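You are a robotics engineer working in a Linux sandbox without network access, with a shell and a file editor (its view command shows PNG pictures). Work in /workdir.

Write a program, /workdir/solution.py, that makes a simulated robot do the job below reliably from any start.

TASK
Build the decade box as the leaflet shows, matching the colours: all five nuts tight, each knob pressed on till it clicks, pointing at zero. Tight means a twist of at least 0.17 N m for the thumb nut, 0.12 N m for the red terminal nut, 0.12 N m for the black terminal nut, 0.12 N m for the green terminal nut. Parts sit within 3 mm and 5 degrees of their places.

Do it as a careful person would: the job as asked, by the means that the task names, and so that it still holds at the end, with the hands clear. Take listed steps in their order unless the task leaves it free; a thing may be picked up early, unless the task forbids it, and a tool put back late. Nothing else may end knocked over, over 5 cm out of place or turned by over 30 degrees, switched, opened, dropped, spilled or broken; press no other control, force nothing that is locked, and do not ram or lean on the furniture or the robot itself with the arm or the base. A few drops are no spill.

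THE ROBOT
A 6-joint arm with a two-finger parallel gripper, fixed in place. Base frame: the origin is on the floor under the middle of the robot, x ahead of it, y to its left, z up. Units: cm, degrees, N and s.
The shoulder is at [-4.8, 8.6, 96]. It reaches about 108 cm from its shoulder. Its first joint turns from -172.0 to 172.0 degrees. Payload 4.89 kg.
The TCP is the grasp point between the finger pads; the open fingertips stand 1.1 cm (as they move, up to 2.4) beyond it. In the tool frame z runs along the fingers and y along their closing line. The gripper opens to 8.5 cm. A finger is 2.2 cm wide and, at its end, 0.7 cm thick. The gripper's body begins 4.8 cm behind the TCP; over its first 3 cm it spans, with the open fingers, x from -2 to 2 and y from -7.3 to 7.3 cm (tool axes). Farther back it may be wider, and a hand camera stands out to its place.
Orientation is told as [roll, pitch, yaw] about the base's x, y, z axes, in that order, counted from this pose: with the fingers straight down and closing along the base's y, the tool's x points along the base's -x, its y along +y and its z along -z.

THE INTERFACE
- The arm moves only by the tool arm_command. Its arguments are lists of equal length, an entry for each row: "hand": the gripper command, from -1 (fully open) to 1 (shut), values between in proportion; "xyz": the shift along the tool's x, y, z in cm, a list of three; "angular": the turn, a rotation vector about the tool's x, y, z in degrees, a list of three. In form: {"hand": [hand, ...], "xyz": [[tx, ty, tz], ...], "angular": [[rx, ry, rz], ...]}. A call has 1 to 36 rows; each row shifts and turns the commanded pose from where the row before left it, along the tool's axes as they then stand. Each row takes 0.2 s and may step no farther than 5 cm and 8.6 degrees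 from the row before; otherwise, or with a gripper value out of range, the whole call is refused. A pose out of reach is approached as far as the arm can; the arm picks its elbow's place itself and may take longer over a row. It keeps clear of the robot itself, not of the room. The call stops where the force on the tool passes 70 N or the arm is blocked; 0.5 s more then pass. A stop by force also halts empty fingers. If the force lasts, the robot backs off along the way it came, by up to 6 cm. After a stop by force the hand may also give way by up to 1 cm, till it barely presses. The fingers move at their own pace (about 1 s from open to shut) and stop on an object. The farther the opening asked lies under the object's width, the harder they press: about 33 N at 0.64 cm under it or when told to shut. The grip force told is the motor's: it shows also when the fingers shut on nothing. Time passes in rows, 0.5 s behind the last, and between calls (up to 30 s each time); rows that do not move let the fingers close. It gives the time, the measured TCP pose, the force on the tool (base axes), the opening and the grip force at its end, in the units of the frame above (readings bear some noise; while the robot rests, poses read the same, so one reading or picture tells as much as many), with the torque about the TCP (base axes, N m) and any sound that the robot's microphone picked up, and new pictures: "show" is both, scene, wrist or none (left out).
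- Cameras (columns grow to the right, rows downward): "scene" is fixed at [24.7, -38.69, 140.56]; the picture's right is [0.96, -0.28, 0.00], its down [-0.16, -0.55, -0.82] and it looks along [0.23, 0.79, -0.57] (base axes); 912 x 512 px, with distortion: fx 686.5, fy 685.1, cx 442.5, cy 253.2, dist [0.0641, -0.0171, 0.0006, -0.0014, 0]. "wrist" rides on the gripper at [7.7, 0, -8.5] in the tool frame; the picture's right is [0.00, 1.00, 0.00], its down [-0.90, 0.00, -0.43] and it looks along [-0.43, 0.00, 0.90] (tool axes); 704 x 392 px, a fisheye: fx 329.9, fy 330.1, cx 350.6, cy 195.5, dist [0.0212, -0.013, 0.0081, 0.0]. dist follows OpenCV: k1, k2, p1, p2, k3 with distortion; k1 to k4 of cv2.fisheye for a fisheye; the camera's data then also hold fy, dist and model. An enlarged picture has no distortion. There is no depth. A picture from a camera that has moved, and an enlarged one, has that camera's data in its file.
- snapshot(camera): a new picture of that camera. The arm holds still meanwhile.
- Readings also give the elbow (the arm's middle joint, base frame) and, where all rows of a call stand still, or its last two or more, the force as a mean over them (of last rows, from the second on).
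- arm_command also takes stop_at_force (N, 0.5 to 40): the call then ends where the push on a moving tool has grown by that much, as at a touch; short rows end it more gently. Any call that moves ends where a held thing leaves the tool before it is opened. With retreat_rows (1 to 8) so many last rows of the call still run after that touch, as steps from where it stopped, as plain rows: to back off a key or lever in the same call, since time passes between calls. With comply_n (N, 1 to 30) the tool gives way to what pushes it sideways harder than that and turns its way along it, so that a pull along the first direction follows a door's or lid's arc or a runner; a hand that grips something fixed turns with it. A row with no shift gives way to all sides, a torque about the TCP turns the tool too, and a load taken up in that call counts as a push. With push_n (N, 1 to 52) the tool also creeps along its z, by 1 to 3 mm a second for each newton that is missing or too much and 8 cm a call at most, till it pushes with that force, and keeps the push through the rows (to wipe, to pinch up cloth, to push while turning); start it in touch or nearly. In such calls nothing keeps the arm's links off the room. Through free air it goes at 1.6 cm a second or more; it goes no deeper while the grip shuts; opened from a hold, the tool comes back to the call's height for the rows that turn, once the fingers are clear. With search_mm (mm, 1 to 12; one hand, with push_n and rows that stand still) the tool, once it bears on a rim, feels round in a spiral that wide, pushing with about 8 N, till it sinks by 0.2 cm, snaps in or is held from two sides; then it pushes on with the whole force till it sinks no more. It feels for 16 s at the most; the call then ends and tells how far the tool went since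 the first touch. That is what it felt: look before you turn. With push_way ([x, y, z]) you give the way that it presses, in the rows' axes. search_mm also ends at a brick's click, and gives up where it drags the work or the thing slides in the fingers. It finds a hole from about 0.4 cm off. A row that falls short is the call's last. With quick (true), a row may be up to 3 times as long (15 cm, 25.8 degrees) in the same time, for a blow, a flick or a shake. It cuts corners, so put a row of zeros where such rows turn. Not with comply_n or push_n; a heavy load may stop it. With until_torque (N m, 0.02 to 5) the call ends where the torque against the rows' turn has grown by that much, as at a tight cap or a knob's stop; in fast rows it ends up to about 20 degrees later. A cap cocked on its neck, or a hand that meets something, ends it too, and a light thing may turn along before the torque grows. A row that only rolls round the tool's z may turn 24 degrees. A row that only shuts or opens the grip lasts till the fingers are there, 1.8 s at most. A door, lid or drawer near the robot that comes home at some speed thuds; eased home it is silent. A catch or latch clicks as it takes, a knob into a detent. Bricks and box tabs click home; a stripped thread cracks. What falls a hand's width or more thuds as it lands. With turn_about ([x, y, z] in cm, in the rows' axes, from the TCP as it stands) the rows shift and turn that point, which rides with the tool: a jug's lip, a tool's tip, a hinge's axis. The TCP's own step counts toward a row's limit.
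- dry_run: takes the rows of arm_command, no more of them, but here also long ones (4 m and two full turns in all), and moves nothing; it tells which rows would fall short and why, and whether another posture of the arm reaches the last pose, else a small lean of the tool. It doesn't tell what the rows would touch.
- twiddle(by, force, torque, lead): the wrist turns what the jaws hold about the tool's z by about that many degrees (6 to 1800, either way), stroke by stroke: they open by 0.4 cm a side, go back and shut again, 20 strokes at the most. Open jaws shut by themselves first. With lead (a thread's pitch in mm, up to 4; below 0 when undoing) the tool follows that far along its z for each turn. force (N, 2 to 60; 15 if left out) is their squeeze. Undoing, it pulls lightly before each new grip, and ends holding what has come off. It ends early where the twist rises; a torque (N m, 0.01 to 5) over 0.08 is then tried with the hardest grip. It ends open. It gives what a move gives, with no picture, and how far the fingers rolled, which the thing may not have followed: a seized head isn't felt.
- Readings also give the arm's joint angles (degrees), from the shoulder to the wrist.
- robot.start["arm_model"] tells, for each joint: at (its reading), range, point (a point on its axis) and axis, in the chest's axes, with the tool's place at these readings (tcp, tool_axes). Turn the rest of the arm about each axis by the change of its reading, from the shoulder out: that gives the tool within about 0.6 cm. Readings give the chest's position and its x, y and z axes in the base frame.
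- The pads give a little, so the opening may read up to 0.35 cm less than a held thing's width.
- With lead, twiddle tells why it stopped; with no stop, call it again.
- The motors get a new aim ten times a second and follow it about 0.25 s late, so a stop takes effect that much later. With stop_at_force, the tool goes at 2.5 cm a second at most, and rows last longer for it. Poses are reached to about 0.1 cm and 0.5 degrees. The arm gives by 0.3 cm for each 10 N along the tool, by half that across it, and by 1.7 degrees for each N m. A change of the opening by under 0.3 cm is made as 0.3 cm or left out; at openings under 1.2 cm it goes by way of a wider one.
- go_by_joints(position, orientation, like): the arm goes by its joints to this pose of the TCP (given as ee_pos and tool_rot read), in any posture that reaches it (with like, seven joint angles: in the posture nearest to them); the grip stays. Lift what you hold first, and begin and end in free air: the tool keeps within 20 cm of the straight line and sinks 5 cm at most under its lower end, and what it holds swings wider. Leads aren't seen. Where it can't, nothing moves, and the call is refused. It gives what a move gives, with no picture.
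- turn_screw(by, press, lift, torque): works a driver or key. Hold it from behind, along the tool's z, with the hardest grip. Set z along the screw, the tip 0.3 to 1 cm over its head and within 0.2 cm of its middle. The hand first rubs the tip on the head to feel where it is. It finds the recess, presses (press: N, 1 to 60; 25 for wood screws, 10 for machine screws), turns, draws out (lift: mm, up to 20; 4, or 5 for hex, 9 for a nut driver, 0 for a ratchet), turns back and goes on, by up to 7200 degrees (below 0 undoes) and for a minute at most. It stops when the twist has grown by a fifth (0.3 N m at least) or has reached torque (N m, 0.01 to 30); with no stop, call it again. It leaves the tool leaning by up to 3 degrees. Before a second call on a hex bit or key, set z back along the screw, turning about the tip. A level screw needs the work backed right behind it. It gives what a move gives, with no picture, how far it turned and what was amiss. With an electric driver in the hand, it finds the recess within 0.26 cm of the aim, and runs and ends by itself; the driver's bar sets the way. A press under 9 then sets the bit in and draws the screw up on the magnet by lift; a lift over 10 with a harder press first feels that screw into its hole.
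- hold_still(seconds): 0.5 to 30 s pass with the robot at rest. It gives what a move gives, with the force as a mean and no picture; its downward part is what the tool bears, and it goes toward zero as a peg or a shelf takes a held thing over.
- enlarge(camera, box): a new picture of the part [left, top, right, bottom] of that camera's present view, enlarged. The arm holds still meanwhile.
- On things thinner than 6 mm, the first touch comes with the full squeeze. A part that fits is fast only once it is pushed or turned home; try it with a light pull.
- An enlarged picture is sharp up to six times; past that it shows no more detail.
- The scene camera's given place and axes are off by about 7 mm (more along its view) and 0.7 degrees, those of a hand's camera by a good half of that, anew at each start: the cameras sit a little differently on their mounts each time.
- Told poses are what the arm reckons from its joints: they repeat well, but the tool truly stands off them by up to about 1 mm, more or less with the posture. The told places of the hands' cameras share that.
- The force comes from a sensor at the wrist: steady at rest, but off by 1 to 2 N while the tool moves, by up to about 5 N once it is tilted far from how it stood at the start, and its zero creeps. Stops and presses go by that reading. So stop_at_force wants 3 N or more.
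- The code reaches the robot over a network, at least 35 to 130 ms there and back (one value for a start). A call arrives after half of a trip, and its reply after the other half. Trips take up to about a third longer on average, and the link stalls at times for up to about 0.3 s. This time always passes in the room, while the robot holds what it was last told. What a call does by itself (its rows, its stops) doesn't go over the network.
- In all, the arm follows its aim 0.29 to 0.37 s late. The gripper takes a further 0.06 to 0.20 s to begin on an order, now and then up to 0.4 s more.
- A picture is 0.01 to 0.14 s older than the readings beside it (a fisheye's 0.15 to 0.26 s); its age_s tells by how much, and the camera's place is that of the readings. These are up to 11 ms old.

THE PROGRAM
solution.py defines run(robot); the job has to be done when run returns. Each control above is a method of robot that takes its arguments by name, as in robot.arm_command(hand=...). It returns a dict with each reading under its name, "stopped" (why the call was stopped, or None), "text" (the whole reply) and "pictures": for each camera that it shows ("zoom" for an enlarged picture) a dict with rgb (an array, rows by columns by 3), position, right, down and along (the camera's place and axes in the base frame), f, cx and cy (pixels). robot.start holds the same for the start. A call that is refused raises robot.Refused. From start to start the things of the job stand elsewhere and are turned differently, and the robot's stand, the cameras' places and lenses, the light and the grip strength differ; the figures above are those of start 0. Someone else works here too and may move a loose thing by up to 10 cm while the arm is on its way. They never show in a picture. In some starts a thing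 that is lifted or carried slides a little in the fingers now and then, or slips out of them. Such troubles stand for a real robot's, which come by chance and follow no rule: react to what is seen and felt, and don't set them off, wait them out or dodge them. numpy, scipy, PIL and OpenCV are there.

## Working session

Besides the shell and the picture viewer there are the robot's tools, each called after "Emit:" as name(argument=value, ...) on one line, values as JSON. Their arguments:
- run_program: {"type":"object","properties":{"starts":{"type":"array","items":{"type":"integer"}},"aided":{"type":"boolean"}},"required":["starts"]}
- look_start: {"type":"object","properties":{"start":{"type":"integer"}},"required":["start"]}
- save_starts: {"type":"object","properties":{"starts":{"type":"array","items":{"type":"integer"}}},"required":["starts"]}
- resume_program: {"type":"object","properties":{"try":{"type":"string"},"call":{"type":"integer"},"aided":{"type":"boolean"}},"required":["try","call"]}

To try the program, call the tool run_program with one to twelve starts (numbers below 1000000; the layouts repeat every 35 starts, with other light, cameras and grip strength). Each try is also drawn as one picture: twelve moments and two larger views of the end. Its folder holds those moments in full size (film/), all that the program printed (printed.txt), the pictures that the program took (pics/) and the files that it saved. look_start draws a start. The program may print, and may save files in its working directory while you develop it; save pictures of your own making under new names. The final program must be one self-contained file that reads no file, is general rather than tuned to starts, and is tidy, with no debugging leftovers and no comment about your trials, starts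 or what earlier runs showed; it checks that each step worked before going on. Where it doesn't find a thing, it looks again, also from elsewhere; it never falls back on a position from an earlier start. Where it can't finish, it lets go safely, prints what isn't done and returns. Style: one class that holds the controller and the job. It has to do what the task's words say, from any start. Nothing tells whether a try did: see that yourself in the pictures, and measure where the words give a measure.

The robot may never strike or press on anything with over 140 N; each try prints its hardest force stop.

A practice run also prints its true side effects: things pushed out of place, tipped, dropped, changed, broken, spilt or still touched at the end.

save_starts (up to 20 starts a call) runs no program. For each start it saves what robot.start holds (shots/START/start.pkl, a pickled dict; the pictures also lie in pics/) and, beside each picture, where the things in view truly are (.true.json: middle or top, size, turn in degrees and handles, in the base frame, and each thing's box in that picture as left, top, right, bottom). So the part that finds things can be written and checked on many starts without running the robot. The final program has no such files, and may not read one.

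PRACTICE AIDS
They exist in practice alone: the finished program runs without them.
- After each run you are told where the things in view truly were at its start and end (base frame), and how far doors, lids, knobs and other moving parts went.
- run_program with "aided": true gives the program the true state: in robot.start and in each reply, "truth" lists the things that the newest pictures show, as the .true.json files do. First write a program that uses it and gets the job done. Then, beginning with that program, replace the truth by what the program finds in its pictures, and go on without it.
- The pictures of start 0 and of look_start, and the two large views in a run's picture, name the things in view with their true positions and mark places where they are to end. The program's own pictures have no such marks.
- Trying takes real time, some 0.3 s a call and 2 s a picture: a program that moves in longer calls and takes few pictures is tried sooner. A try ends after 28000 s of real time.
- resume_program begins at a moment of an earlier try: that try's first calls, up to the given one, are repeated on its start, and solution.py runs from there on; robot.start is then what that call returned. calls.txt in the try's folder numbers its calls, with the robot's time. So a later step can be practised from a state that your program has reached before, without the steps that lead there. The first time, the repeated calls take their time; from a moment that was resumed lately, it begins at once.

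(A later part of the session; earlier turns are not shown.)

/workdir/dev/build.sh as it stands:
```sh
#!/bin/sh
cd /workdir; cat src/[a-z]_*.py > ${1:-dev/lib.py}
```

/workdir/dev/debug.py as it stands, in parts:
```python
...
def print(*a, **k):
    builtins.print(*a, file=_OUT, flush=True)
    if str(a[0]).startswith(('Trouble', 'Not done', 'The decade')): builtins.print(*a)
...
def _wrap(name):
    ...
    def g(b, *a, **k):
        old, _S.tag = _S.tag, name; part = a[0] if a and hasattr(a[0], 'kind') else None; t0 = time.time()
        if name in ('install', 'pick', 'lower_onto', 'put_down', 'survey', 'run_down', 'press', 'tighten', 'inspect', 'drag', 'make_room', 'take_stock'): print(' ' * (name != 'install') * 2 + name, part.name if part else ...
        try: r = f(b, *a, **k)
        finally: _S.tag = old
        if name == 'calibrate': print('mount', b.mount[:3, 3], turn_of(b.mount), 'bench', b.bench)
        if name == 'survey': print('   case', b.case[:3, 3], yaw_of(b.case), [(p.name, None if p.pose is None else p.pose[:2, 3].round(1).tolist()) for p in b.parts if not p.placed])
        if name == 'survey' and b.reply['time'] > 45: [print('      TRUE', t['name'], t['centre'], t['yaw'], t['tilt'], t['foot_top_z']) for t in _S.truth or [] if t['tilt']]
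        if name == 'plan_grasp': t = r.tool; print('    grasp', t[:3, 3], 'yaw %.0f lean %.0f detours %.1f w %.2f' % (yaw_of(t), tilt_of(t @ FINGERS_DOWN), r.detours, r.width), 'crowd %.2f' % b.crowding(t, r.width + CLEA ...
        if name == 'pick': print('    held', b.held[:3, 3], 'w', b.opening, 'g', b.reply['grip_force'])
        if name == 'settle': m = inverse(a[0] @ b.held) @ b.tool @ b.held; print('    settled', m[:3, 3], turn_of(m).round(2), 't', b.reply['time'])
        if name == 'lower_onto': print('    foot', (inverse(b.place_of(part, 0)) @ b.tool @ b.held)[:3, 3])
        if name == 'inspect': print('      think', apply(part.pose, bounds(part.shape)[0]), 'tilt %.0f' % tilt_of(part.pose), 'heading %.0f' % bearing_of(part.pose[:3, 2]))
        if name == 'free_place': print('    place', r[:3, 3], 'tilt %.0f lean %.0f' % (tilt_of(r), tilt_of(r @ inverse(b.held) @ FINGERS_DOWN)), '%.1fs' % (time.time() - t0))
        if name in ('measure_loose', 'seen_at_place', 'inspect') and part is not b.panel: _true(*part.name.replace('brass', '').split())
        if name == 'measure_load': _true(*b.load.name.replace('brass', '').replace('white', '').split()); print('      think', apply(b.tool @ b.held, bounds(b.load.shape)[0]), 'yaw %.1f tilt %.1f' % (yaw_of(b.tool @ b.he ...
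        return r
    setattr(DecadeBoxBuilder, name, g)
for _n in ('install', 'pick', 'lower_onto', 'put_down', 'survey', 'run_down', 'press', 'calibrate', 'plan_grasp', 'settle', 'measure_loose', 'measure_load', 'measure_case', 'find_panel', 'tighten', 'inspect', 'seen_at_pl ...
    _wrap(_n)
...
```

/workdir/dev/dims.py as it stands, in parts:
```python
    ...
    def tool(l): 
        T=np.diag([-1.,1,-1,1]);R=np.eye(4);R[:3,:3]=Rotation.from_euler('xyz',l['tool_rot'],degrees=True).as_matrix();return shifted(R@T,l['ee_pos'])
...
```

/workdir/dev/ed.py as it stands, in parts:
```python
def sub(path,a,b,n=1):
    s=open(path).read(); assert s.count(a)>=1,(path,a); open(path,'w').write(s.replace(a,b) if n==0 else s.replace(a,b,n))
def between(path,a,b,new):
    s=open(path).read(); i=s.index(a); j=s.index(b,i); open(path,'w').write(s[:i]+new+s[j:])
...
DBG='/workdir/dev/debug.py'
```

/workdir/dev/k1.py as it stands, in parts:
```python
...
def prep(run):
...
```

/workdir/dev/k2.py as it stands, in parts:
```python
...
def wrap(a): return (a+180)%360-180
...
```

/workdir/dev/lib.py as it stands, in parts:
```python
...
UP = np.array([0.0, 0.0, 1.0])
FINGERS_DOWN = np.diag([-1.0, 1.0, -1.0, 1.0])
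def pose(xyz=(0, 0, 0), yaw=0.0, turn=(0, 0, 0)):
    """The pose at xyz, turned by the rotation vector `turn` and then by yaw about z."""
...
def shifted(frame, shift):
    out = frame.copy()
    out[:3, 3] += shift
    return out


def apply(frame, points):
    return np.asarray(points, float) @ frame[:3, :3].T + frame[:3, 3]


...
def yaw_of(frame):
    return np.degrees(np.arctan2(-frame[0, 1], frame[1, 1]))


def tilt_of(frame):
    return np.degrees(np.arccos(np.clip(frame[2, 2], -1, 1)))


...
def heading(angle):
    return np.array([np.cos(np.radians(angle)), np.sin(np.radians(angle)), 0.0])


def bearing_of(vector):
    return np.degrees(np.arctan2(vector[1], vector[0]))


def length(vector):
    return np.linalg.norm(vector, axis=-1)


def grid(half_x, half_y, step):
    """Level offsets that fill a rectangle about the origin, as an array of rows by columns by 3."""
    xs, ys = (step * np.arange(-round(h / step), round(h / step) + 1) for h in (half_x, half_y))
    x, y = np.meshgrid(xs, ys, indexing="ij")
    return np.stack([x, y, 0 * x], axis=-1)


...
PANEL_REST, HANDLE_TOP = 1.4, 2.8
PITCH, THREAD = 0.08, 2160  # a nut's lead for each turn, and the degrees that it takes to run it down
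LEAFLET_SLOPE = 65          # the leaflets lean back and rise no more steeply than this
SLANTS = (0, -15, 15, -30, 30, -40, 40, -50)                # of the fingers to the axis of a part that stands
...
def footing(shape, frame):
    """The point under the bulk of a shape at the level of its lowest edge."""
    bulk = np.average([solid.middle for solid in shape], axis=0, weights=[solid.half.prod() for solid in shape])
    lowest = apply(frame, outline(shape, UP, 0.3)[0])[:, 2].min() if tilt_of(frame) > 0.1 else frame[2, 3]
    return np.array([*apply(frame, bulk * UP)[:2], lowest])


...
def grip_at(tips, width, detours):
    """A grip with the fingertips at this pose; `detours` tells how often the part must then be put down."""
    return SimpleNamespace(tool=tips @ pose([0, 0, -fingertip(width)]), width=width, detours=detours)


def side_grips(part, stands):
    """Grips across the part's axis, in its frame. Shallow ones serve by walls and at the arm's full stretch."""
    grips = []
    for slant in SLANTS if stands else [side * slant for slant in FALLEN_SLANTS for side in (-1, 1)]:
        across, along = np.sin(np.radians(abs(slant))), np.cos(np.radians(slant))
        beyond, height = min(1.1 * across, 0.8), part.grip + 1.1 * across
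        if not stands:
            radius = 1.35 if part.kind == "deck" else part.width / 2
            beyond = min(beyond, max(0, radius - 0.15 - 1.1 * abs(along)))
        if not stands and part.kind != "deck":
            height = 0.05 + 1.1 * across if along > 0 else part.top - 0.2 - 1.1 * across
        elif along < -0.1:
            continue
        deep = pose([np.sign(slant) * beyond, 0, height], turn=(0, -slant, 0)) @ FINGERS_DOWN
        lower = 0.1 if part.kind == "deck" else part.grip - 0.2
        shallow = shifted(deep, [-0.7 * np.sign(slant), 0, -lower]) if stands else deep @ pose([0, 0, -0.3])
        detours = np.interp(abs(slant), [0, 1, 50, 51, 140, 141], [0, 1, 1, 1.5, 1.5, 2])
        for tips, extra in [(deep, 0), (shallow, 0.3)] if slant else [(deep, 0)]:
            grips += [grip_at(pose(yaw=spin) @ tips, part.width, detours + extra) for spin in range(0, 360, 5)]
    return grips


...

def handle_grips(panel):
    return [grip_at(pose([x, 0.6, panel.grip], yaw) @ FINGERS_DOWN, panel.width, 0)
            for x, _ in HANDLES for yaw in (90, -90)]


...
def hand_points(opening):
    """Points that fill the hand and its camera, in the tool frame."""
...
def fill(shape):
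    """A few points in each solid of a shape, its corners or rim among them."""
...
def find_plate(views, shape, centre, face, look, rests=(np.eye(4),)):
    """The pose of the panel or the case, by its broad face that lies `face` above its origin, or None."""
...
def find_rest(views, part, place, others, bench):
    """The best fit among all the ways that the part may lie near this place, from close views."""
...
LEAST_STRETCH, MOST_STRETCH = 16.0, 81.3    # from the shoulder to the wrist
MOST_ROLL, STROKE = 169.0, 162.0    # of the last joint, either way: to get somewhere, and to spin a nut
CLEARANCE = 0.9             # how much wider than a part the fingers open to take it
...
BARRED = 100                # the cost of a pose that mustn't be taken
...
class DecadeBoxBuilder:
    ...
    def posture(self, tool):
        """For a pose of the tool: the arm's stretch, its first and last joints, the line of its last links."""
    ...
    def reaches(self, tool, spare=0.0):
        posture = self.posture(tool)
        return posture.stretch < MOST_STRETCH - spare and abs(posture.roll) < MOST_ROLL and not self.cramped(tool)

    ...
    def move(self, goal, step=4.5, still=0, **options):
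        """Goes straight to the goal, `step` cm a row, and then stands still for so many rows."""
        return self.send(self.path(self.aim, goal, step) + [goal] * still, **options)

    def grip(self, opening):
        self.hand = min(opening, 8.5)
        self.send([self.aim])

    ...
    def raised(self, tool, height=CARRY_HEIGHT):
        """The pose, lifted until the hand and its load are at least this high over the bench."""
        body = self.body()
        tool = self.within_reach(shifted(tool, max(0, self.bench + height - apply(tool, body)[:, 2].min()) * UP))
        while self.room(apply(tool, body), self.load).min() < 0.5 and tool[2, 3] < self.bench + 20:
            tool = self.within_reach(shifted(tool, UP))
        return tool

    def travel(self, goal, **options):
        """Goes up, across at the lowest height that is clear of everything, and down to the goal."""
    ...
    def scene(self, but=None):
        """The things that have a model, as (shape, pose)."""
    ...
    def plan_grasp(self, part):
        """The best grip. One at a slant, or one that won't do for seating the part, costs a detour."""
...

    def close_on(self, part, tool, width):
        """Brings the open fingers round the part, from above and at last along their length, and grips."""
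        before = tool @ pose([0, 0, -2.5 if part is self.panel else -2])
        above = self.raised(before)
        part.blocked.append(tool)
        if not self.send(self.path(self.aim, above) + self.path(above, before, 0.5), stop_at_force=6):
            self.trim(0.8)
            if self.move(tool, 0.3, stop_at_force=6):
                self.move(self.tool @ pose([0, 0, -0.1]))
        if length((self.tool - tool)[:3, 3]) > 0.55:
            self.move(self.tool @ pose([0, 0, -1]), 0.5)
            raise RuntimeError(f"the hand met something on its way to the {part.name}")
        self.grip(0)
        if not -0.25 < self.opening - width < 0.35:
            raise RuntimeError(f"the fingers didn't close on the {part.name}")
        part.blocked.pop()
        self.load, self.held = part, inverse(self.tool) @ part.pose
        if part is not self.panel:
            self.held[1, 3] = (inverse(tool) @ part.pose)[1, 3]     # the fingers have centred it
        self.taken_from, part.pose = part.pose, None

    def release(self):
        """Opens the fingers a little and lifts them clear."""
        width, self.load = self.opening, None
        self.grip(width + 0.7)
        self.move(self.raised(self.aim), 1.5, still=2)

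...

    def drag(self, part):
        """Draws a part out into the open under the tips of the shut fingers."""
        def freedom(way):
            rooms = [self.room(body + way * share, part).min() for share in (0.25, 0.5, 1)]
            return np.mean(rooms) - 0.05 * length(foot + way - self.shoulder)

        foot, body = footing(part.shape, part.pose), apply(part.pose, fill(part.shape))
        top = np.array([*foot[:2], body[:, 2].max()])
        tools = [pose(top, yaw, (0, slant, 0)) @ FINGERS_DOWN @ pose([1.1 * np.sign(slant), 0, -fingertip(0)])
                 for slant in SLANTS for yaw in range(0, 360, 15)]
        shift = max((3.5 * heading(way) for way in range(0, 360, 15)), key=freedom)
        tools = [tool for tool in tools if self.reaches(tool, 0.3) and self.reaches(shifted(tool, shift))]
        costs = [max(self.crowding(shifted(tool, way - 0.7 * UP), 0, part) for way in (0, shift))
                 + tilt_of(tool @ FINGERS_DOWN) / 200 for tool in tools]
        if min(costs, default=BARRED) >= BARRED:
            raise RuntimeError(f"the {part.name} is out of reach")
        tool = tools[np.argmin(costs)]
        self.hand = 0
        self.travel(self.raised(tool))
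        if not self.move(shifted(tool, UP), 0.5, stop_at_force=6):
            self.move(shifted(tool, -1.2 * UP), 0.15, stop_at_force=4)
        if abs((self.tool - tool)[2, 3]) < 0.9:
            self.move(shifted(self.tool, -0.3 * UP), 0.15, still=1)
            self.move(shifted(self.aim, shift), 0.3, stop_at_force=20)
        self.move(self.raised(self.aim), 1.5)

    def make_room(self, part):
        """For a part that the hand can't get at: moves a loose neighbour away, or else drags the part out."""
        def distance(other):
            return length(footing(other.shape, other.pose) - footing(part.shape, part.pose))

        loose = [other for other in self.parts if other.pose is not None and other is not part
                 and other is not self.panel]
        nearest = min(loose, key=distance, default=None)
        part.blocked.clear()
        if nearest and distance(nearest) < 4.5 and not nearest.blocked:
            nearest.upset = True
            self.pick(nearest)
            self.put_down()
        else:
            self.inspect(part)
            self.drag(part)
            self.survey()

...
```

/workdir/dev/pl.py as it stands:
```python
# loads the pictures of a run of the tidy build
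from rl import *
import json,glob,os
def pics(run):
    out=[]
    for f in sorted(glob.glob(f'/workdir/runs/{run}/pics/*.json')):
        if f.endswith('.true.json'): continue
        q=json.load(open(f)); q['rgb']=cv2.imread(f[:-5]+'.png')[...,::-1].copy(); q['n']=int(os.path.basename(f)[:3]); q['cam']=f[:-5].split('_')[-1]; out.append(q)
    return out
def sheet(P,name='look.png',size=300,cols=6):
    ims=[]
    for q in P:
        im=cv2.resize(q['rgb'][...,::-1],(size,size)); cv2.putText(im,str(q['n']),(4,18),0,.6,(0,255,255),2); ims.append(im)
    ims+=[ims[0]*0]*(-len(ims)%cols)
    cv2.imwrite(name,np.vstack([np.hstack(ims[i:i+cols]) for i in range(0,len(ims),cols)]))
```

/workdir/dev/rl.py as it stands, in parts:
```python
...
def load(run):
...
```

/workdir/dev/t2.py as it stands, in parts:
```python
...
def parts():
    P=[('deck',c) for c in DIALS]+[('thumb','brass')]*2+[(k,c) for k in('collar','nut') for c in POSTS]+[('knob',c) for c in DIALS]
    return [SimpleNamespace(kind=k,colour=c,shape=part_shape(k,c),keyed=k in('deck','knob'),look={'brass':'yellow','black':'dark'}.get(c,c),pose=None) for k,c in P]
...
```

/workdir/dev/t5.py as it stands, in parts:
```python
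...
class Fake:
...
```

View /workdir/dev/look.png

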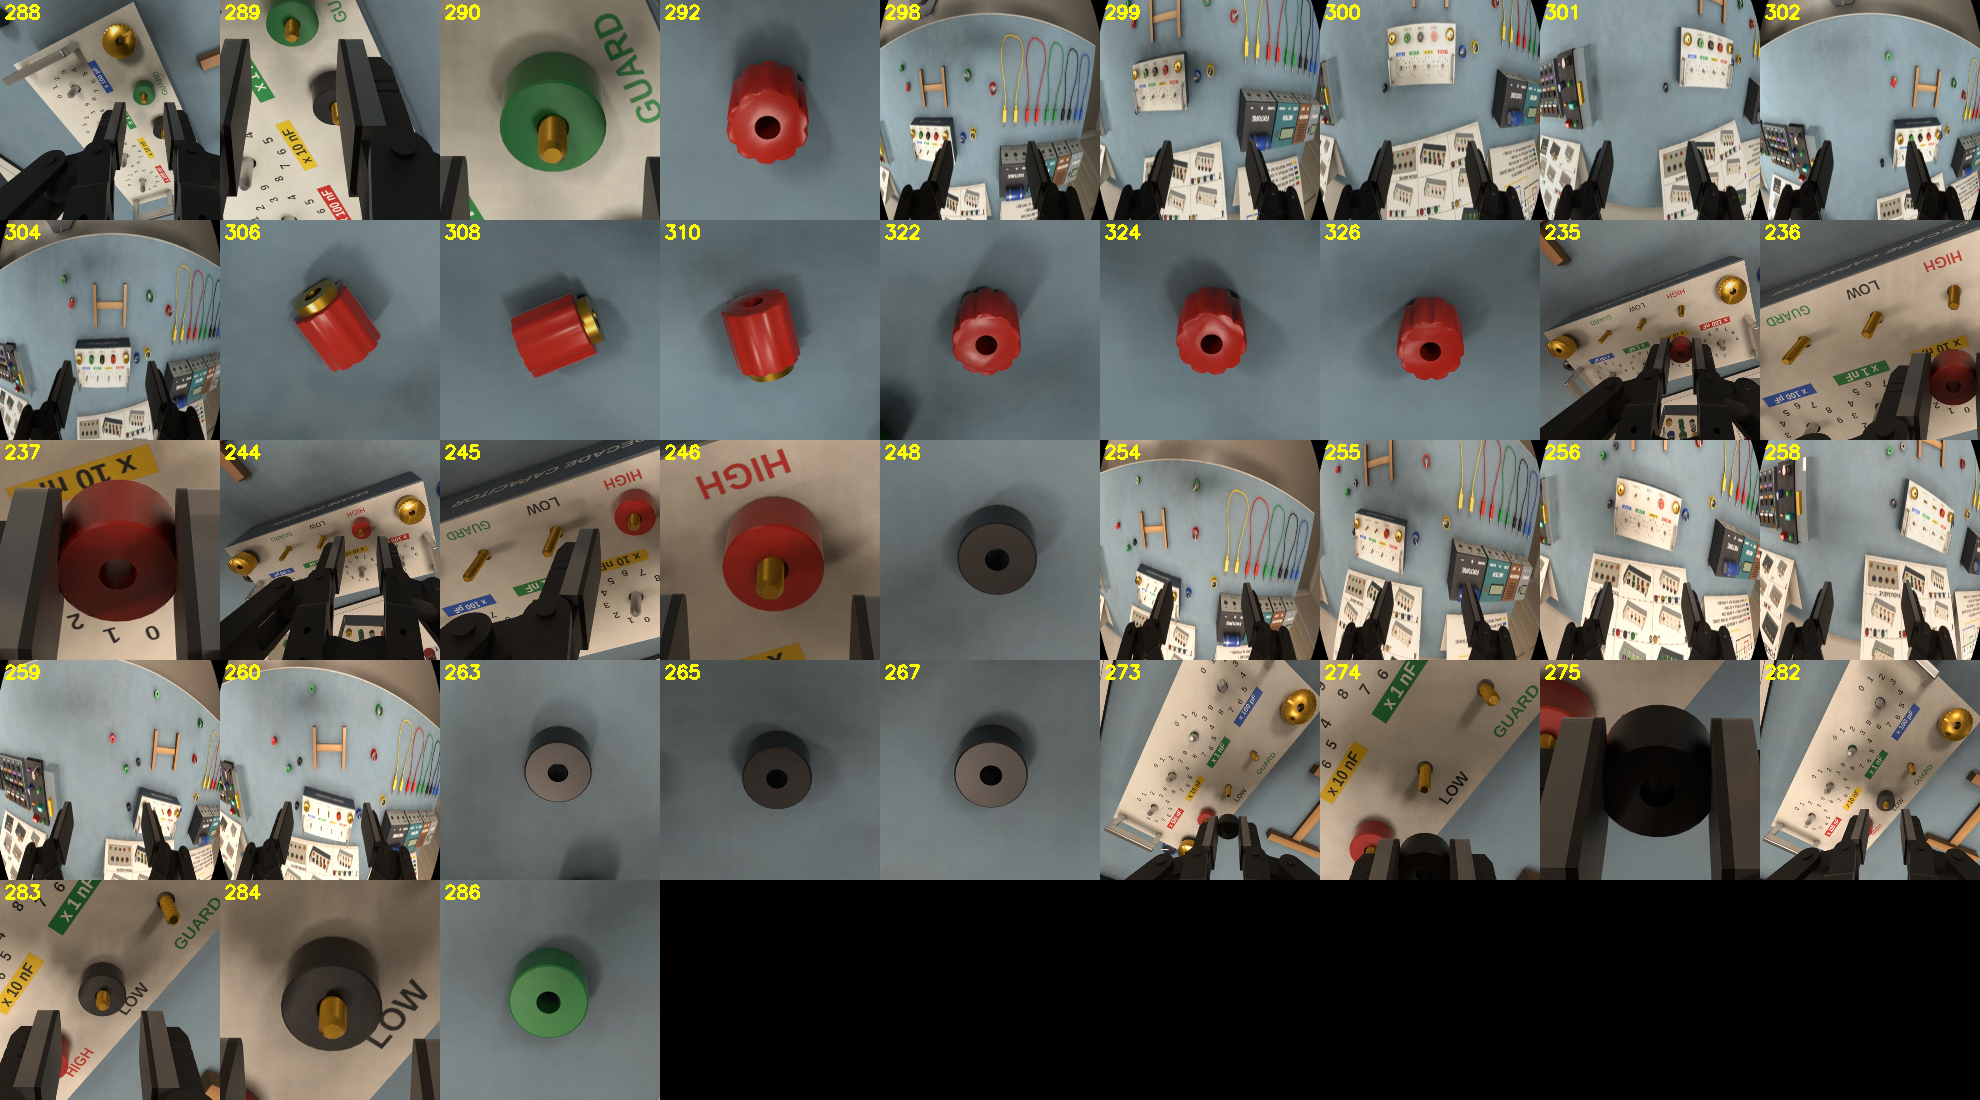

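```bash
cd /workdir/dev; cat > _a.py <<'EOF'
from k1 import *
def centre(b,v,q,z):
    d=v.frame[:3,:3]@np.r_[(np.array([352,352])-v.centre)/v.focal,1]; return v.frame[:3,3]+d*(z-v.frame[2,3])/d[2]
for run,ns,z in (('032_start32',(292,306,308,310),75),('032_start33',(248,263,265,267),74.6)):
    b,byn,V=prep(run)
    for n in ns: v=V(byn[n]); print(run,n,centre(b,v,byn[n],z),'tool',b.tool[:3,3],'yaw %.0f tilt %.0f'%(yaw_of(b.tool@FINGERS_DOWN),tilt_of(b.tool@FINGERS_DOWN)))
EOF
OMP_NUM_THREADS=1 python3 _a.py; for k in 32 33; do python3 -c "
import json
d=json.load(open('/workdir/shots/$k/pics/000_scene.true.json'))
for t in (d if isinstance(d,list) else d.get('things',d)):
    if 'terminal' in t['name']: print($k,t['name'],t['centre'])"; done
```

```text
032_start32 292 [38.027 40.5   75.   ] tool [37.934 40.446 84.554] yaw 75 tilt 0
032_start32 306 [46.846 36.102 75.   ] tool [46.957 36.093 83.334] yaw -59 tilt 0
032_start32 308 [46.967 36.017 75.   ] tool [46.96  36.194 83.362] yaw 41 tilt 0
032_start32 310 [46.994 35.965 75.   ] tool [46.935 36.103 83.335] yaw 141 tilt 0
032_start33 248 [57.058 24.155 74.6  ] tool [57.071 24.224 84.695] yaw -35 tilt 0
032_start33 263 [63.76  26.959 74.6  ] tool [63.811 27.218 83.423] yaw -75 tilt 0
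032_start33 265 [63.981 27.122 74.6  ] tool [63.818 27.246 83.394] yaw 25 tilt 0
032_start33 267 [63.795 27.343 74.6  ] tool [63.786 27.155 83.408] yaw 125 tilt 0
32 red terminal collar [54.5, 66.8, 74.6]
32 black terminal collar [56.5, 34.4, 74.6]
32 green terminal collar [50.6, 24.6, 74.6]
32 red terminal nut [38.1, 40.4, 75.0]
32 black terminal nut [69.2, 33.2, 75.0]
32 green terminal nut [41.6, 33.8, 75.0]
33 red terminal collar [74.3, 15.1, 74.6]
33 black terminal collar [57.1, 24.3, 74.6]
33 green terminal collar [47.5, 31.5, 74.6]
33 red terminal nut [59.6, 16.0, 75.0]
33 black terminal nut [76.2, 25.7, 75.0]
33 green terminal nut [65.9, 22.5, 75.0]
```

```bash
cd /workdir/dev; sort ../runs/032_start1438/printed.txt | uniq -c; cat > _a.py <<'EOF'
from pl import *
P=pics('032_start1438'); print(' '.join('%d%s'%(q['n'],q['cam'][0]) for q in P))
EOF
OMP_NUM_THREADS=1 python3 _a.py; cat t5.py
```

```text
      1 Not done: green deck, blue deck, white panel, brass thumb nut, brass thumb nut, red collar, black collar, green collar, red terminal nut, black terminal nut, green terminal nut, red knob, yellow knob, green knob, blue knob.
     14 Trouble: the green deck is out of reach.
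      1 Trouble: the green deck slipped out of the fingers.
      1 Trouble: the red deck slipped out of the fingers.
0s 0w 1w 2w 5z 8z 10z 13z 14w 16w 17w 19w 20w 22w 25z 27z 36w 38w 39w 40w 42w 43w 47z 49z 51z 59z 60z 70z 71z 74z 76z 82z 83z 93z 94z 97z 99z 107w 108w 109w 110w 112w 113w 116z 118z 120z 124w 125w 126w 127w 128w 129w 133z 135z 137z 140w 142w 143w 144w 145w 146w 147w 148w 152z 154z 156z 162w 163w 164w 165w 166w 167w 170z 172z 174z 177w 178w 179w 180w 182w 183w 186z 188z 190z 193w 194w 195w 196w 197w 199w 202z 204z 206z 211w 212w 214w 215w 216w 217w 220z 222z 224z 227w 228w 229w 230w 231w 232w 233w 235w 237z 240z 242z 245w 246w 247w 248w 249w 250w 253z 255z 257z 262w 263w 264w 265w 266w 267w 270z 272z 274z 277w 278w 279w 280w 281w 282w 285z 287z 289z 292w 293w 294w 295w 296w 297w 298w 299w 302z 304z 306z 313w 314w 315w 316w 317w 318w 321z 323z 325z 328w 329w 330w 331w 332w 333w 336z 338z 340z 343w 344w 345w 346w 347w 348w 351z 353z 355z 360w 361w 362w 363w 364w 365w 368z 370z 372z 375w 376w 377w 378w 379w 380w 381w 382w 385z 387z 389z 392w 393w 394w 395w 396w 397w 399z 401z 403z 411w 412w 413w 414w 415w 416w 418z 420z 422z 425w 427w 428w 429w 430w 431w 433z 435z 437z 441w
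# kinematic test of fetching fallen parts
from rl import *
import importlib.util
def tool_of(r):
    R=np.eye(4); R[:3,:3]=Rotation.from_euler('xyz',r['tool_rot'],degrees=True).as_matrix(); return shifted(R@FINGERS_DOWN,r['ee_pos'])
class Fake:
    Refused=KeyError
    def __init__(s,b): s.b=b; s.T=b.aim.copy(); s.t=0; s.w=8.5; s.worst=[0,0,99,99,0]
    def arm_command(s,hand,xyz,angular,**o):
        assert len(hand)==len(xyz)<=36
        for h,x,a in zip(hand,xyz,angular):
            pure=length(x)<1e-4 and length(a[:2])<1e-4
            assert length(x)<=5 and length(a)<=(24 if pure else 8.6),(x,a)
            s.T=s.T@pose(x,turn=a); s.t+=0.2; p=s.b.posture(s.T); s.worst=[max(s.worst[0],p.stretch),max(s.worst[1],abs(p.roll)),min(s.worst[2],p.links[:,2].min()-74-4.3),min(s.worst[3],p.stretch),s.worst[4]+s.b.cramped(s.T)]
        s.t+=0.5; s.w=max((1-hand[-1])*4.25,s.width if hand[-1]==1 else 0)
        return dict(stopped=None,text='',time=s.t,ee_pos=s.T[:3,3],tool_rot=Rotation.from_matrix((s.T@FINGERS_DOWN)[:3,:3]).as_euler('xyz',degrees=True),gripper_width=s.w,ft_force=[0,0,0],heard='snap')
import os; NEAR=float(os.environ.get('NEAR',0))
rng=np.random.default_rng(0)
for run in sys.argv[1:]:
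    L=load(run); b=resurvey(run,L,[e.tag for e in L].index('survey')); b.rest=b.panel.pose; r=b.robot=Fake(b)
    b.measure_loose=lambda *a,**k:None
    def inspect(p):
        if tilt_of(p.pose)>1:
            f=footing(p.shape,p.pose); best=min(p.rests,key=lambda x:abs(tilt_of(x)-tilt_of(p.pose))); p.pose=pose([*f[:2],b.bench],bearing_of(p.pose[:3,2]))@best
        p.upset=tilt_of(p.pose)>1
    b.inspect=inspect; pg=b.plan_grasp; fp=b.free_place; log=[]
    def plan(p):
        G=pg(p); g=G.tool; r.width=G.width; s='[tilt %.0f slant %.0f lean %.0f crowd %.2f]'%(tilt_of(p.pose),tilt_of(inverse(p.pose)@g@FINGERS_DOWN),tilt_of(g@FINGERS_DOWN),b.crowding(g,G.width+.9,p))+('' if G.width==p.width else 'ROUGH')
        if s not in log[-1:]: log.append(s)
        return G
    def free():
        q=fp(); t=q@inverse(b.held); log.append('put(%.0f lean %.0f cr %.2f)'%(tilt_of(q),tilt_of(t@FINGERS_DOWN),b.crowding(shifted(t,.5*UP),3,None))); return q
    b.plan_grasp=plan; b.free_place=free
    for p in b.parts:
        if p is b.panel: continue
        old=p.pose
        if NEAR:
            away=length((b.ground-b.shoulder)[...,:2]); cells=np.argwhere((ndimage.distance_transform_edt(b.bare)>7)&(away<NEAR)&(gaps(b.scene(p),b.ground+.5*UP,6)>3.5))
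            if len(cells): old=pose(b.ground[tuple(cells[rng.integers(len(cells))])])
        rest=p.rests[rng.integers(1,min(len(p.rests),4))]; p.pose=pose(old[:3,3],rng.uniform(0,360))@rest; p.upset=True; p.blocked.clear(); del log[:]; r.width=p.width; t0=time.time(); r.worst=[0,0,99,99,0]
        try: b.fetch(p)
        except RuntimeError as e: log.append('TROUBLE '+str(e))
        print(p.name,'r %.0f'%length((old[:3,3]-b.shoulder)[:2]),*log,np.round(r.worst),'%.0fs'%(time.time()-t0),flush=True); b.load=None; p.pose=None; b.release()
```

View /workdir/runs/032_start1438/film.png

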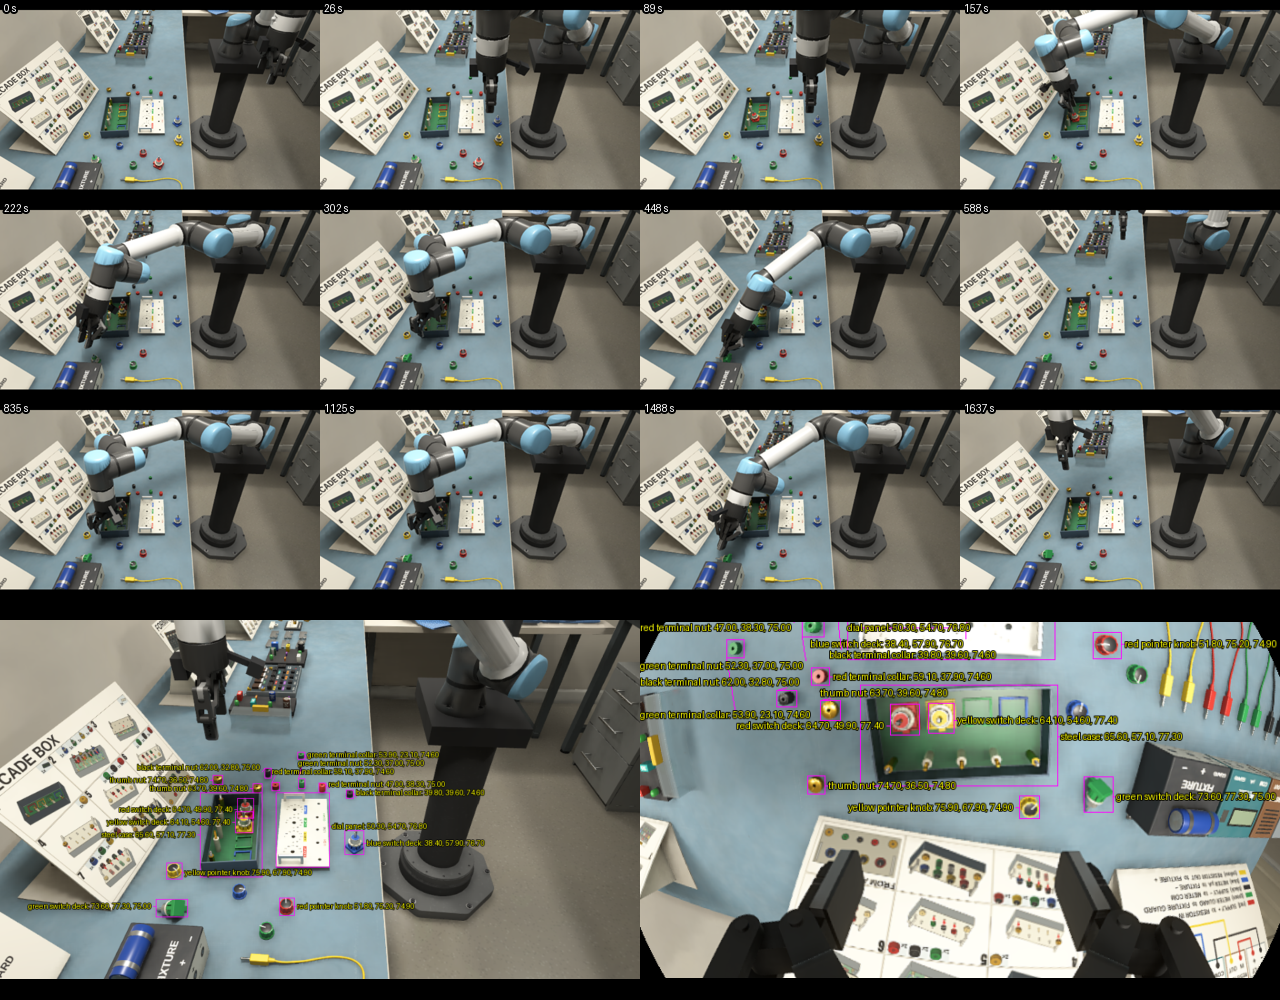

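```bash
cd /workdir/dev; cat ed.py; cat > _e.py <<'EOF'
from ed import *
sub(B,"""LEAFLET_SLOPE = 65 ""","""FLUTE = 22.5                # a knob rolls in the pads when it is pressed, unless they lie across its flutes
LEAFLET_SLOPE = 65 """)
sub(B,"""        for tips, extra in [(deep, 0), (shallow, 0.3)] if slant else [(deep, 0)]:
            grips += [grip_at(pose(yaw=spin) @ tips, part.width, detours + extra) for spin in range(0, 360, 5)]
""","""        spins = np.arange(FLUTE / 2, 360, FLUTE) if part.kind == "knob" and not slant else range(0, 360, 5)
        for tips, extra in [(deep, 0), (shallow, 0.3)] if slant else [(deep, 0)]:
            grips += [grip_at(pose(yaw=spin) @ tips, part.width, detours + extra) for spin in spins]
""")
sub(B,"""def handle_grips(panel):""",'''def level_pinches(part):
    """Grips on a loose part from every side, however it lies, in the base frame. The fingers will turn it."""
    foot, body, grips = footing(part.shape, part.pose), apply(part.pose, fill(part.shape)), []
    for yaw in range(0, 360, 10):
        span = (body - foot) @ heading(yaw + 90)
        for slant in SLANTS:
            across = np.sin(np.radians(slant))
            tips = pose([-0.8 * across, (span.min() + span.max()) / 2, 0.3 + 1.1 * abs(across)], turn=(0, slant, 0))
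            grips.append(grip_at(pose(foot, yaw) @ tips @ FINGERS_DOWN, np.ptp(span), 0))
    return grips


def handle_grips(panel):''')
sub(E,'''    def close_on(self, part, tool, width):
        """Brings the open fingers round the part, from above and at last along their length, and grips."""
        before = tool @ pose([0, 0, -2.5 if part is self.panel else -2])
        above = self.raised(before)
        part.blocked.append(tool)
''','''    def reach_round(self, part, tool):
        """Brings the open fingers round the part, from above and at last along their length."""
        before = tool @ pose([0, 0, -2.5 if part is self.panel else -2])
        above = self.raised(before)
''')
sub(E,'''            raise RuntimeError(f"the hand met something on its way to the {part.name}")
        self.grip(0)
''','''            raise RuntimeError(f"the hand met something on its way to the {part.name}")

    def close_on(self, part, tool, width):
        """Grips the part with the tool at this pose, and checks by the opening that it is held."""
        part.blocked.append(tool)
        self.reach_round(part, tool)
        self.grip(0)
''')
s=open(E).read(); i=s.index('    def drag(self, part):'); j=s.index('    def make_room(self, part):')
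s=s[:i]+'''    def drag(self, part):
        """Pinches a part whichever way the hand can get round it, and draws it along into the open."""
        def cost_of(pinch):
            if not self.reaches(pinch.tool, 0.3):
                return BARRED
            crowding = self.crowding(pinch.tool, pinch.width + CLEARANCE, part)
            return crowding + pinch.width / 10 + tilt_of(pinch.tool @ FINGERS_DOWN) / 200

        def freedom(way):
            room = np.mean([self.room(body + way * share, part, 1.5).min() for share in (0.25, 0.5, 1)])
            tool = shifted(pinch.tool, way)
            crowding = self.crowding(tool, pinch.width + CLEARANCE, part) if self.reaches(tool) else BARRED
            return room - crowding - abs(length((tool[:3, 3] - self.shoulder)[:2]) - EASY_REACH) / 8

        pinch, body = min(level_pinches(part), key=cost_of), apply(part.pose, fill(part.shape))
        way = max((far * heading(way) + 0.2 * UP for way in range(0, 360, 15) for far in (2, 4, 6)), key=freedom)
        if cost_of(pinch) >= BARRED or freedom(way) < -BARRED / 2:
            raise RuntimeError(f"the {part.name} is out of reach")
        self.hand = pinch.width + CLEARANCE
        self.travel(self.raised(pinch.tool @ pose([0, 0, -2])))
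        self.reach_round(part, pinch.tool)
        self.grip(0)
        self.move(shifted(self.aim, way), 0.4, stop_at_force=10)
        part.pose = shifted(part.pose, (self.tool - pinch.tool)[:3, 3])
        self.release()

'''+s[j:]
open(E,'w').write(s)
sub(E,"""MOST_ROLL, STROKE =""","""EASY_REACH = 65.0           # the distance from the shoulder at which the hand can lean every way
MOST_ROLL, STROKE =""")
EOF
python3 _e.py; cd ..; dev/build.sh; cd dev; cat > k3.py <<'EOF'
from k1 import *
run='032_start1438'
b,byn,V=prep(run)
P=b.panel.pose; pp=sit=None
views=[V(byn[n]) for n in (14,16,17,19,20,22)]
P=find_plate(views,b.panel.shape,np.array([*P[:2,3],b.bench+PANEL_REST]),0.2,'light'); b.panel.pose=b.rest=P
outward=yaw_of(P)+90; outward+=180*(abs(wrap(outward-bearing_of(P[:3,3]-b.shoulder)))>90)
b.site=pose([*P[:2,3],b.bench],outward)@pose([12,0,0]); b.ground=apply(b.site,grid(42,58,0.5))
def survey(ns):
    it=iter(ns); b.look_from=lambda *a: V(byn[next(it)]); b.survey()
survey((14,16,17,19,20,22))
for p in b.parts[:2]: p.placed=True; p.pose=None
part=b.parts[2]; print('was',part.pose[:3,3]); part.upset=True; part.pose=None; part.last_seen=np.array([70,72,80])
survey((124,125,126,127,128,129)); print(part.pose[:3,3],tilt_of(part.pose))
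for ns in ((116,118,120),(133,135,137),(152,154,156),(170,172,174),(433,435,437)):
    r=find_rest([V(byn[n]) for n in ns],part,footing(part.shape,part.pose),b.scene(part),b.bench); print(ns,footing(part.shape,r.pose),'tilt %.0f heading %.0f share %.2f'%(tilt_of(r.pose),bearing_of(r.pose[:3,2]),r.share))
part.pose=shifted(r.pose,(b.bench-footing(part.shape,r.pose)[2])*UP)
del b.look_from; b.robot=None
pickle.dump(b,open('/tmp/b1438.pkl','wb'))
EOF
OMP_NUM_THREADS=1 python3 k3.py
```

```text
def sub(path,a,b,n=1):
    s=open(path).read(); assert s.count(a)>=1,(path,a); open(path,'w').write(s.replace(a,b) if n==0 else s.replace(a,b,n))
def between(path,a,b,new):
    s=open(path).read(); i=s.index(a); j=s.index(b,i); open(path,'w').write(s[:i]+new+s[j:])
A,B,C,D,E=('/workdir/src/%s.py'%n for n in('a_geometry','b_models','c_pictures','d_finding','e_builder'))
DBG='/workdir/dev/debug.py'
was [68.553 80.066 74.119]
[70.798 79.398 75.601] 87.23838778727294
(116, 118, 120) [72.441 79.374 74.137] tilt 93 heading -5 share 0.56
(133, 135, 137) [72.404 79.35  74.154] tilt 90 heading -6 share 0.54
(152, 154, 156) [72.408 79.315 74.175] tilt 91 heading -6 share 0.59
(170, 172, 174) [72.438 79.356 74.165] tilt 93 heading -6 share 0.56
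(433, 435, 437) [72.755 77.578 74.134] tilt 110 heading -8 share 0.59
```

```bash
cd /workdir/dev; sed -n '/^def tool_of/,/heard=/p' t5.py > fake.py; sed -i '1i from rl import *' fake.py; cat > _a.py <<'EOF'
from fake import *
b=pickle.load(open('/tmp/b1438.pkl','rb')); part=b.parts[2]; b.aim=b.tool.copy(); r=b.robot=Fake(b); r.width=2.8
rest=part.rests[1]
def attempt(xy,head,rest):
    part.pose=pose([*xy,b.bench],head)@rest; part.blocked.clear(); log=[]
    try: g=b.plan_grasp(part); log.append('grasp lean %.0f'%tilt_of(g.tool@FINGERS_DOWN))
    except RuntimeError: log.append('no grasp')
    rr=b.reach_round
    def spy(p,t): log.append('pinch lean %.0f yaw %.0f w %.1f crowd %.2f'%(tilt_of(t@FINGERS_DOWN),yaw_of(t),b.hand,b.crowding(t,b.hand,p))); return rr(p,t)
    b.reach_round=spy; t0=time.time(); p0=part.pose.copy(); r.worst=[0,0,99,99,0]
    try: b.drag(part); log.append('moved %s'%(part.pose-p0)[:3,3].round(1))
    except RuntimeError as e: log.append(str(e))
    del b.reach_round
    print(xy,'r %.1f'%length(np.subtract(xy,b.shoulder[:2])),head,*log,np.round(r.worst,1),'%.1fs'%(time.time()-t0),sep=' | ')
attempt((72.4,79.35),-6,rest)
for xy in ((72.4,79.35),(73.5,80.4),(74.5,81.3),(75.5,82.2)):
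    for head in (0,45,90,135): attempt(xy,head,rest)
EOF
OMP_NUM_THREADS=1 python3 _a.py
```

```text
(72.4, 79.35) | r 103.5 | -6 | no grasp | pinch lean 40 yaw -100 w 6.3 crowd 0.00 | moved [-6.   0.   0.2] | [ 81.1 145.6  11.   76.5   0. ] | 0.6s
(72.4, 79.35) | r 103.5 | 0 | no grasp | pinch lean 40 yaw -120 w 6.3 crowd 0.00 | moved [-6.  -0.   0.2] | [ 78.9 165.8   9.8  74.7   0. ] | 0.6s
(72.4, 79.35) | r 103.5 | 45 | grasp lean 28 | pinch lean 30 yaw 50 w 4.6 crowd 0.02 | moved [ 0.  -6.   0.2] | [ 81.  165.8  13.9  74.7   0. ] | 0.6s
(72.4, 79.35) | r 103.5 | 90 | grasp lean 48 | pinch lean 40 yaw -100 w 4.8 crowd 0.00 | moved [-3.  -5.2  0.2] | [ 80.5 143.5  11.2  74.4   0. ] | 0.6s
(72.4, 79.35) | r 103.5 | 135 | grasp lean 40 | pinch lean 40 yaw -120 w 6.6 crowd 0.00 | moved [-6.   0.   0.2] | [ 78.7 166.5   9.7  74.4   0. ] | 0.7s
(73.5, 80.4) | r 105.0 | 0 | no grasp | pinch lean 40 yaw -120 w 6.3 crowd 0.00 | moved [-6.  -0.   0.2] | [ 80.5 166.5   9.8  74.6   0. ] | 0.5s
(73.5, 80.4) | r 105.0 | 45 | grasp lean 38 | pinch lean 40 yaw -120 w 4.6 crowd 0.00 | moved [-6.  -0.   0.2] | [ 80.2 166.1  10.   76.    0. ] | 0.5s
(73.5, 80.4) | r 105.0 | 90 | no grasp | pinch lean 40 yaw -110 w 5.1 crowd 0.00 | moved [-4.2 -4.2  0.2] | [ 81.  166.1  10.4  74.6   0. ] | 0.5s
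(73.5, 80.4) | r 105.0 | 135 | grasp lean 40 | pinch lean 40 yaw -110 w 6.7 crowd 0.00 | moved [-5.8 -1.6  0.2] | [ 80.8 155.9  10.2  74.6   0. ] | 0.5s
(74.5, 81.3) | r 106.3 | 0 | no grasp | the green deck is out of reach | [ 0  0 99 99  0] | 0.2s
(74.5, 81.3) | r 106.3 | 45 | grasp lean 38 | the green deck is out of reach | [ 0  0 99 99  0] | 0.2s
(74.5, 81.3) | r 106.3 | 90 | no grasp | the green deck is out of reach | [ 0  0 99 99  0] | 0.2s
(74.5, 81.3) | r 106.3 | 135 | no grasp | the green deck is out of reach | [ 0  0 99 99  0] | 0.2s
(75.5, 82.2) | r 107.6 | 0 | no grasp | the green deck is out of reach | [ 0  0 99 99  0] | 0.2s
(75.5, 82.2) | r 107.6 | 45 | no grasp | the green deck is out of reach | [ 0  0 99 99  0] | 0.2s
(75.5, 82.2) | r 107.6 | 90 | no grasp | the green deck is out of reach | [ 0  0 99 99  0] | 0.3s
(75.5, 82.2) | r 107.6 | 135 | no grasp | the green deck is out of reach | [ 0  0 99 99  0] | 0.2s
```

```bash
cd /workdir/dev; cat > _a.py <<'EOF'
from fake import *
b=pickle.load(open('/tmp/b1438.pkl','rb')); part=b.parts[2]; b.aim=b.tool.copy()
part.pose=pose([74.5,81.3,b.bench],0)@part.rests[1]
for g in level_pinches(part):
    p=b.posture(g.tool)
    if p.stretch<82:
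        hand=apply(g.tool,hand_points(g.width+.9)); links=np.linspace(p.links[:-1],p.links[1:],14).reshape(-1,3)
        print('yaw %.0f lean %.0f stretch %.1f roll %.0f'%(yaw_of(g.tool),tilt_of(g.tool@FINGERS_DOWN),p.stretch,p.roll),'link room %.1f height %.1f'%(b.room(links,part,9).min(),links[:,2].min()-b.bench),'hand room %.1f low %.2f, far low %.2f'%(b.room(hand,part).min(),hand[:,2].min()-b.bench,hand[length(hand-g.tool[:3,3])>6][:,2].min()-b.bench),b.crowding(g.tool,g.width+.9,part))
EOF
OMP_NUM_THREADS=1 python3 _a.py
```

```text
yaw 30 lean 50 stretch 81.3 roll 10 link room 5.3 height 9.5 hand room -1.4 low 0.40, far low 0.63 100
yaw 40 lean 40 stretch 81.8 roll 2 link room 8.9 height 13.8 hand room -0.9 low 0.43, far low 2.76 9.879186186018778
yaw 40 lean 50 stretch 80.4 roll 2 link room 4.4 height 9.3 hand room -0.4 low 0.41, far low 0.58 100
yaw 50 lean 40 stretch 81.6 roll -7 link room 8.4 height 13.8 hand room 0.1 low 0.43, far low 2.70 1.310511483382937
yaw 50 lean 50 stretch 80.1 roll -6 link room 4.1 height 9.3 hand room -0.1 low 0.41, far low 0.52 100
yaw 60 lean 40 stretch 81.8 roll -16 link room 8.3 height 14.0 hand room -0.1 low 0.43, far low 2.66 2.173808466366347
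yaw 60 lean 50 stretch 80.4 roll -14 link room 4.0 height 9.5 hand room -0.2 low 0.41, far low 0.49 100
yaw 70 lean 50 stretch 81.2 roll -23 link room 4.3 height 9.9 hand room -0.1 low 0.41, far low 0.48 100
yaw -140 lean 40 stretch 81.8 roll -178 link room 8.9 height 13.8 hand room -0.9 low 0.43, far low 2.91 9.879102324408946
yaw -130 lean 40 stretch 81.6 roll 173 link room 8.4 height 13.8 hand room 0.1 low 0.43, far low 2.91 1.2992173201656219
yaw -120 lean 40 stretch 81.8 roll 164 link room 8.3 height 14.0 hand room 0.5 low 0.43, far low 2.91 0.33411518204901763
```

```bash
cd /workdir/dev; cat > _e.py <<'EOF'
from ed import *
between(B,"def level_pinches(part):","def handle_grips(panel):",'''def level_pinches(part):
    """Grips on a loose part from every side, however it lies, in the base frame. The fingers will turn it."""
    foot, body, grips = footing(part.shape, part.pose), apply(part.pose, fill(part.shape)), []
    for yaw in range(0, 360, 10):
        span = (body - foot) @ heading(yaw + 90)
        for slant in SLANTS:
            across = np.sin(np.radians(slant))
            for beyond, extra in ((0.8, 0), (0, 1)):
                tips = pose([-beyond * across, (span.min() + span.max()) / 2, 0.3 + 1.1 * abs(across)])
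                tips = pose(foot, yaw) @ tips @ pose(turn=(0, slant, 0)) @ FINGERS_DOWN
                grips.append(grip_at(tips, np.ptp(span), extra))
    return grips


''')
sub(E,"return crowding + pinch.width / 10 + tilt_of(pinch.tool @ FINGERS_DOWN) / 200","return crowding + pinch.detours + pinch.width / 10 + tilt_of(pinch.tool @ FINGERS_DOWN) / 200")
sub(DBG,"'drag', 'make_room', 'take_stock', 'free_place'):","'drag', 'make_room', 'take_stock', 'free_place', 'reach_round'):")
sub(DBG,"        if name == 'pick':","        if name == 'reach_round' and old == 'drag': print('    pinch', a[1][:3, 3], 'yaw %.0f lean %.0f open %.1f' % (yaw_of(a[1]), tilt_of(a[1] @ FINGERS_DOWN), b.hand), 'foot', footing(part.shape, part.pose))\n        if name == 'drag': print('    dragged to', footing(part.shape, part.pose), 'w', b.opening)\n        if name == 'pick':")
EOF
python3 _e.py; cat plan.py | cut -c1-400; cat mk.sh; cat > _a.py <<'EOF'
import json,numpy as np
for k in range(35):
    try: d=json.load(open(f'/workdir/shots/{k}/pics/000_scene.true.json'))
    except Exception: continue
    d=d if isinstance(d,list) else d.get('things',d)
    r={t['name']:np.hypot(t['centre'][0]+4.8,t['centre'][1]-8.6) for t in d if any(w in t['name'] for w in ('deck','knob','nut','collar'))}
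    print(k,[('%s %.0f'%(n.replace('switch ','').replace('pointer ','').replace('terminal ',''),v)) for n,v in r.items() if v>95])
EOF
python3 _a.py
```

```text
# part index: 0-3 decks, 4 panel, 5-6 thumb nuts, 7-9 collars, 10-12 terminal nuts, 13-16 knobs
PLAN = {31: {1: 0.0, 2: 0.0, 7: 0.0, 13: 0.0},
        25: {1: 0.0, 7: 0.05, 10: 0.0},
        8: {3: 0.0, 9: 0.0, 10: 0.0, 12: 0.0},
        27: {8: 0.0, 9: 0.0, 10: 0.0},
        22: {1: 0.0, 10: 0.0, 14: 0.1},
        11: {7: 0.0, 0: 0.0}}
DRAG = {}
#!/bin/sh
cd /workdir; dev/build.sh; cat dev/lib.py dev/debug.py dev/plan.py > solution.py; echo "LIMIT = ${1:-None}" >> solution.py
python3 - >> solution.py <<'P'
import pickle
exec(open('/workdir/dev/plan.py').read())
print('_EE =', {k: tuple(pickle.load(open(f'/workdir/shots/{k}/start.pkl','rb'))['ee_pos'][:2]) for k in [0, *PLAN]})
P
python3 -c "import ast;ast.parse(open('solution.py').read())"
0 ['yellow knob 104']
1 ['green deck 97', 'yellow knob 100']
2 ['yellow knob 98']
3 ['green deck 102', 'yellow knob 100']
4 ['red deck 103', 'green deck 109', 'yellow knob 99']
5 ['red deck 98', 'green deck 101', 'yellow knob 95']
6 []
7 ['blue deck 100', 'yellow knob 101']
8 []
9 []
10 ['red deck 104', 'blue deck 101', 'yellow knob 110']
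11 ['yellow knob 95']
12 ['blue deck 96']
13 []
14 []
15 ['blue deck 97', 'yellow knob 95']
16 ['red deck 105', 'yellow knob 103']
17 ['green deck 95', 'yellow knob 102']
18 ['green deck 99']
19 ['yellow deck 103', 'green deck 97', 'thumb nut 101', 'yellow knob 104']
20 ['yellow knob 104']
21 ['blue deck 101']
22 []
23 ['red deck 98', 'yellow deck 106']
24 []
25 []
26 ['yellow knob 96']
27 []
28 ['red collar 95', 'yellow knob 107']
29 []
30 ['yellow knob 97']
31 []
32 ['blue deck 102']
33 ['green deck 102', 'yellow knob 95']
34 ['green deck 105', 'yellow knob 97']
```

```bash
cd /workdir/dev; cat > plan.py <<'EOF'
# part index: 0-3 decks, 4 panel, 5-6 thumb nuts, 7-9 collars, 10-12 terminal nuts, 13-16 knobs
PLAN = {5: {0: -0.2, 2: -0.01}, 7: {1: 0.3, 3: -0.01}, 19: {1: -0.01, 2: -0.3}, 33: {0: 0.5, 2: -0.01}, 34: {2: -0.2}, 23: {0: -0.01, 1: -0.3}}
DRAG = {5: (0, 2), 7: (1, 3), 19: (1, 2), 33: (0, 2), 34: (2,), 23: (0, 1)}
EOF
./mk.sh 4
```

```text
(no output)
```

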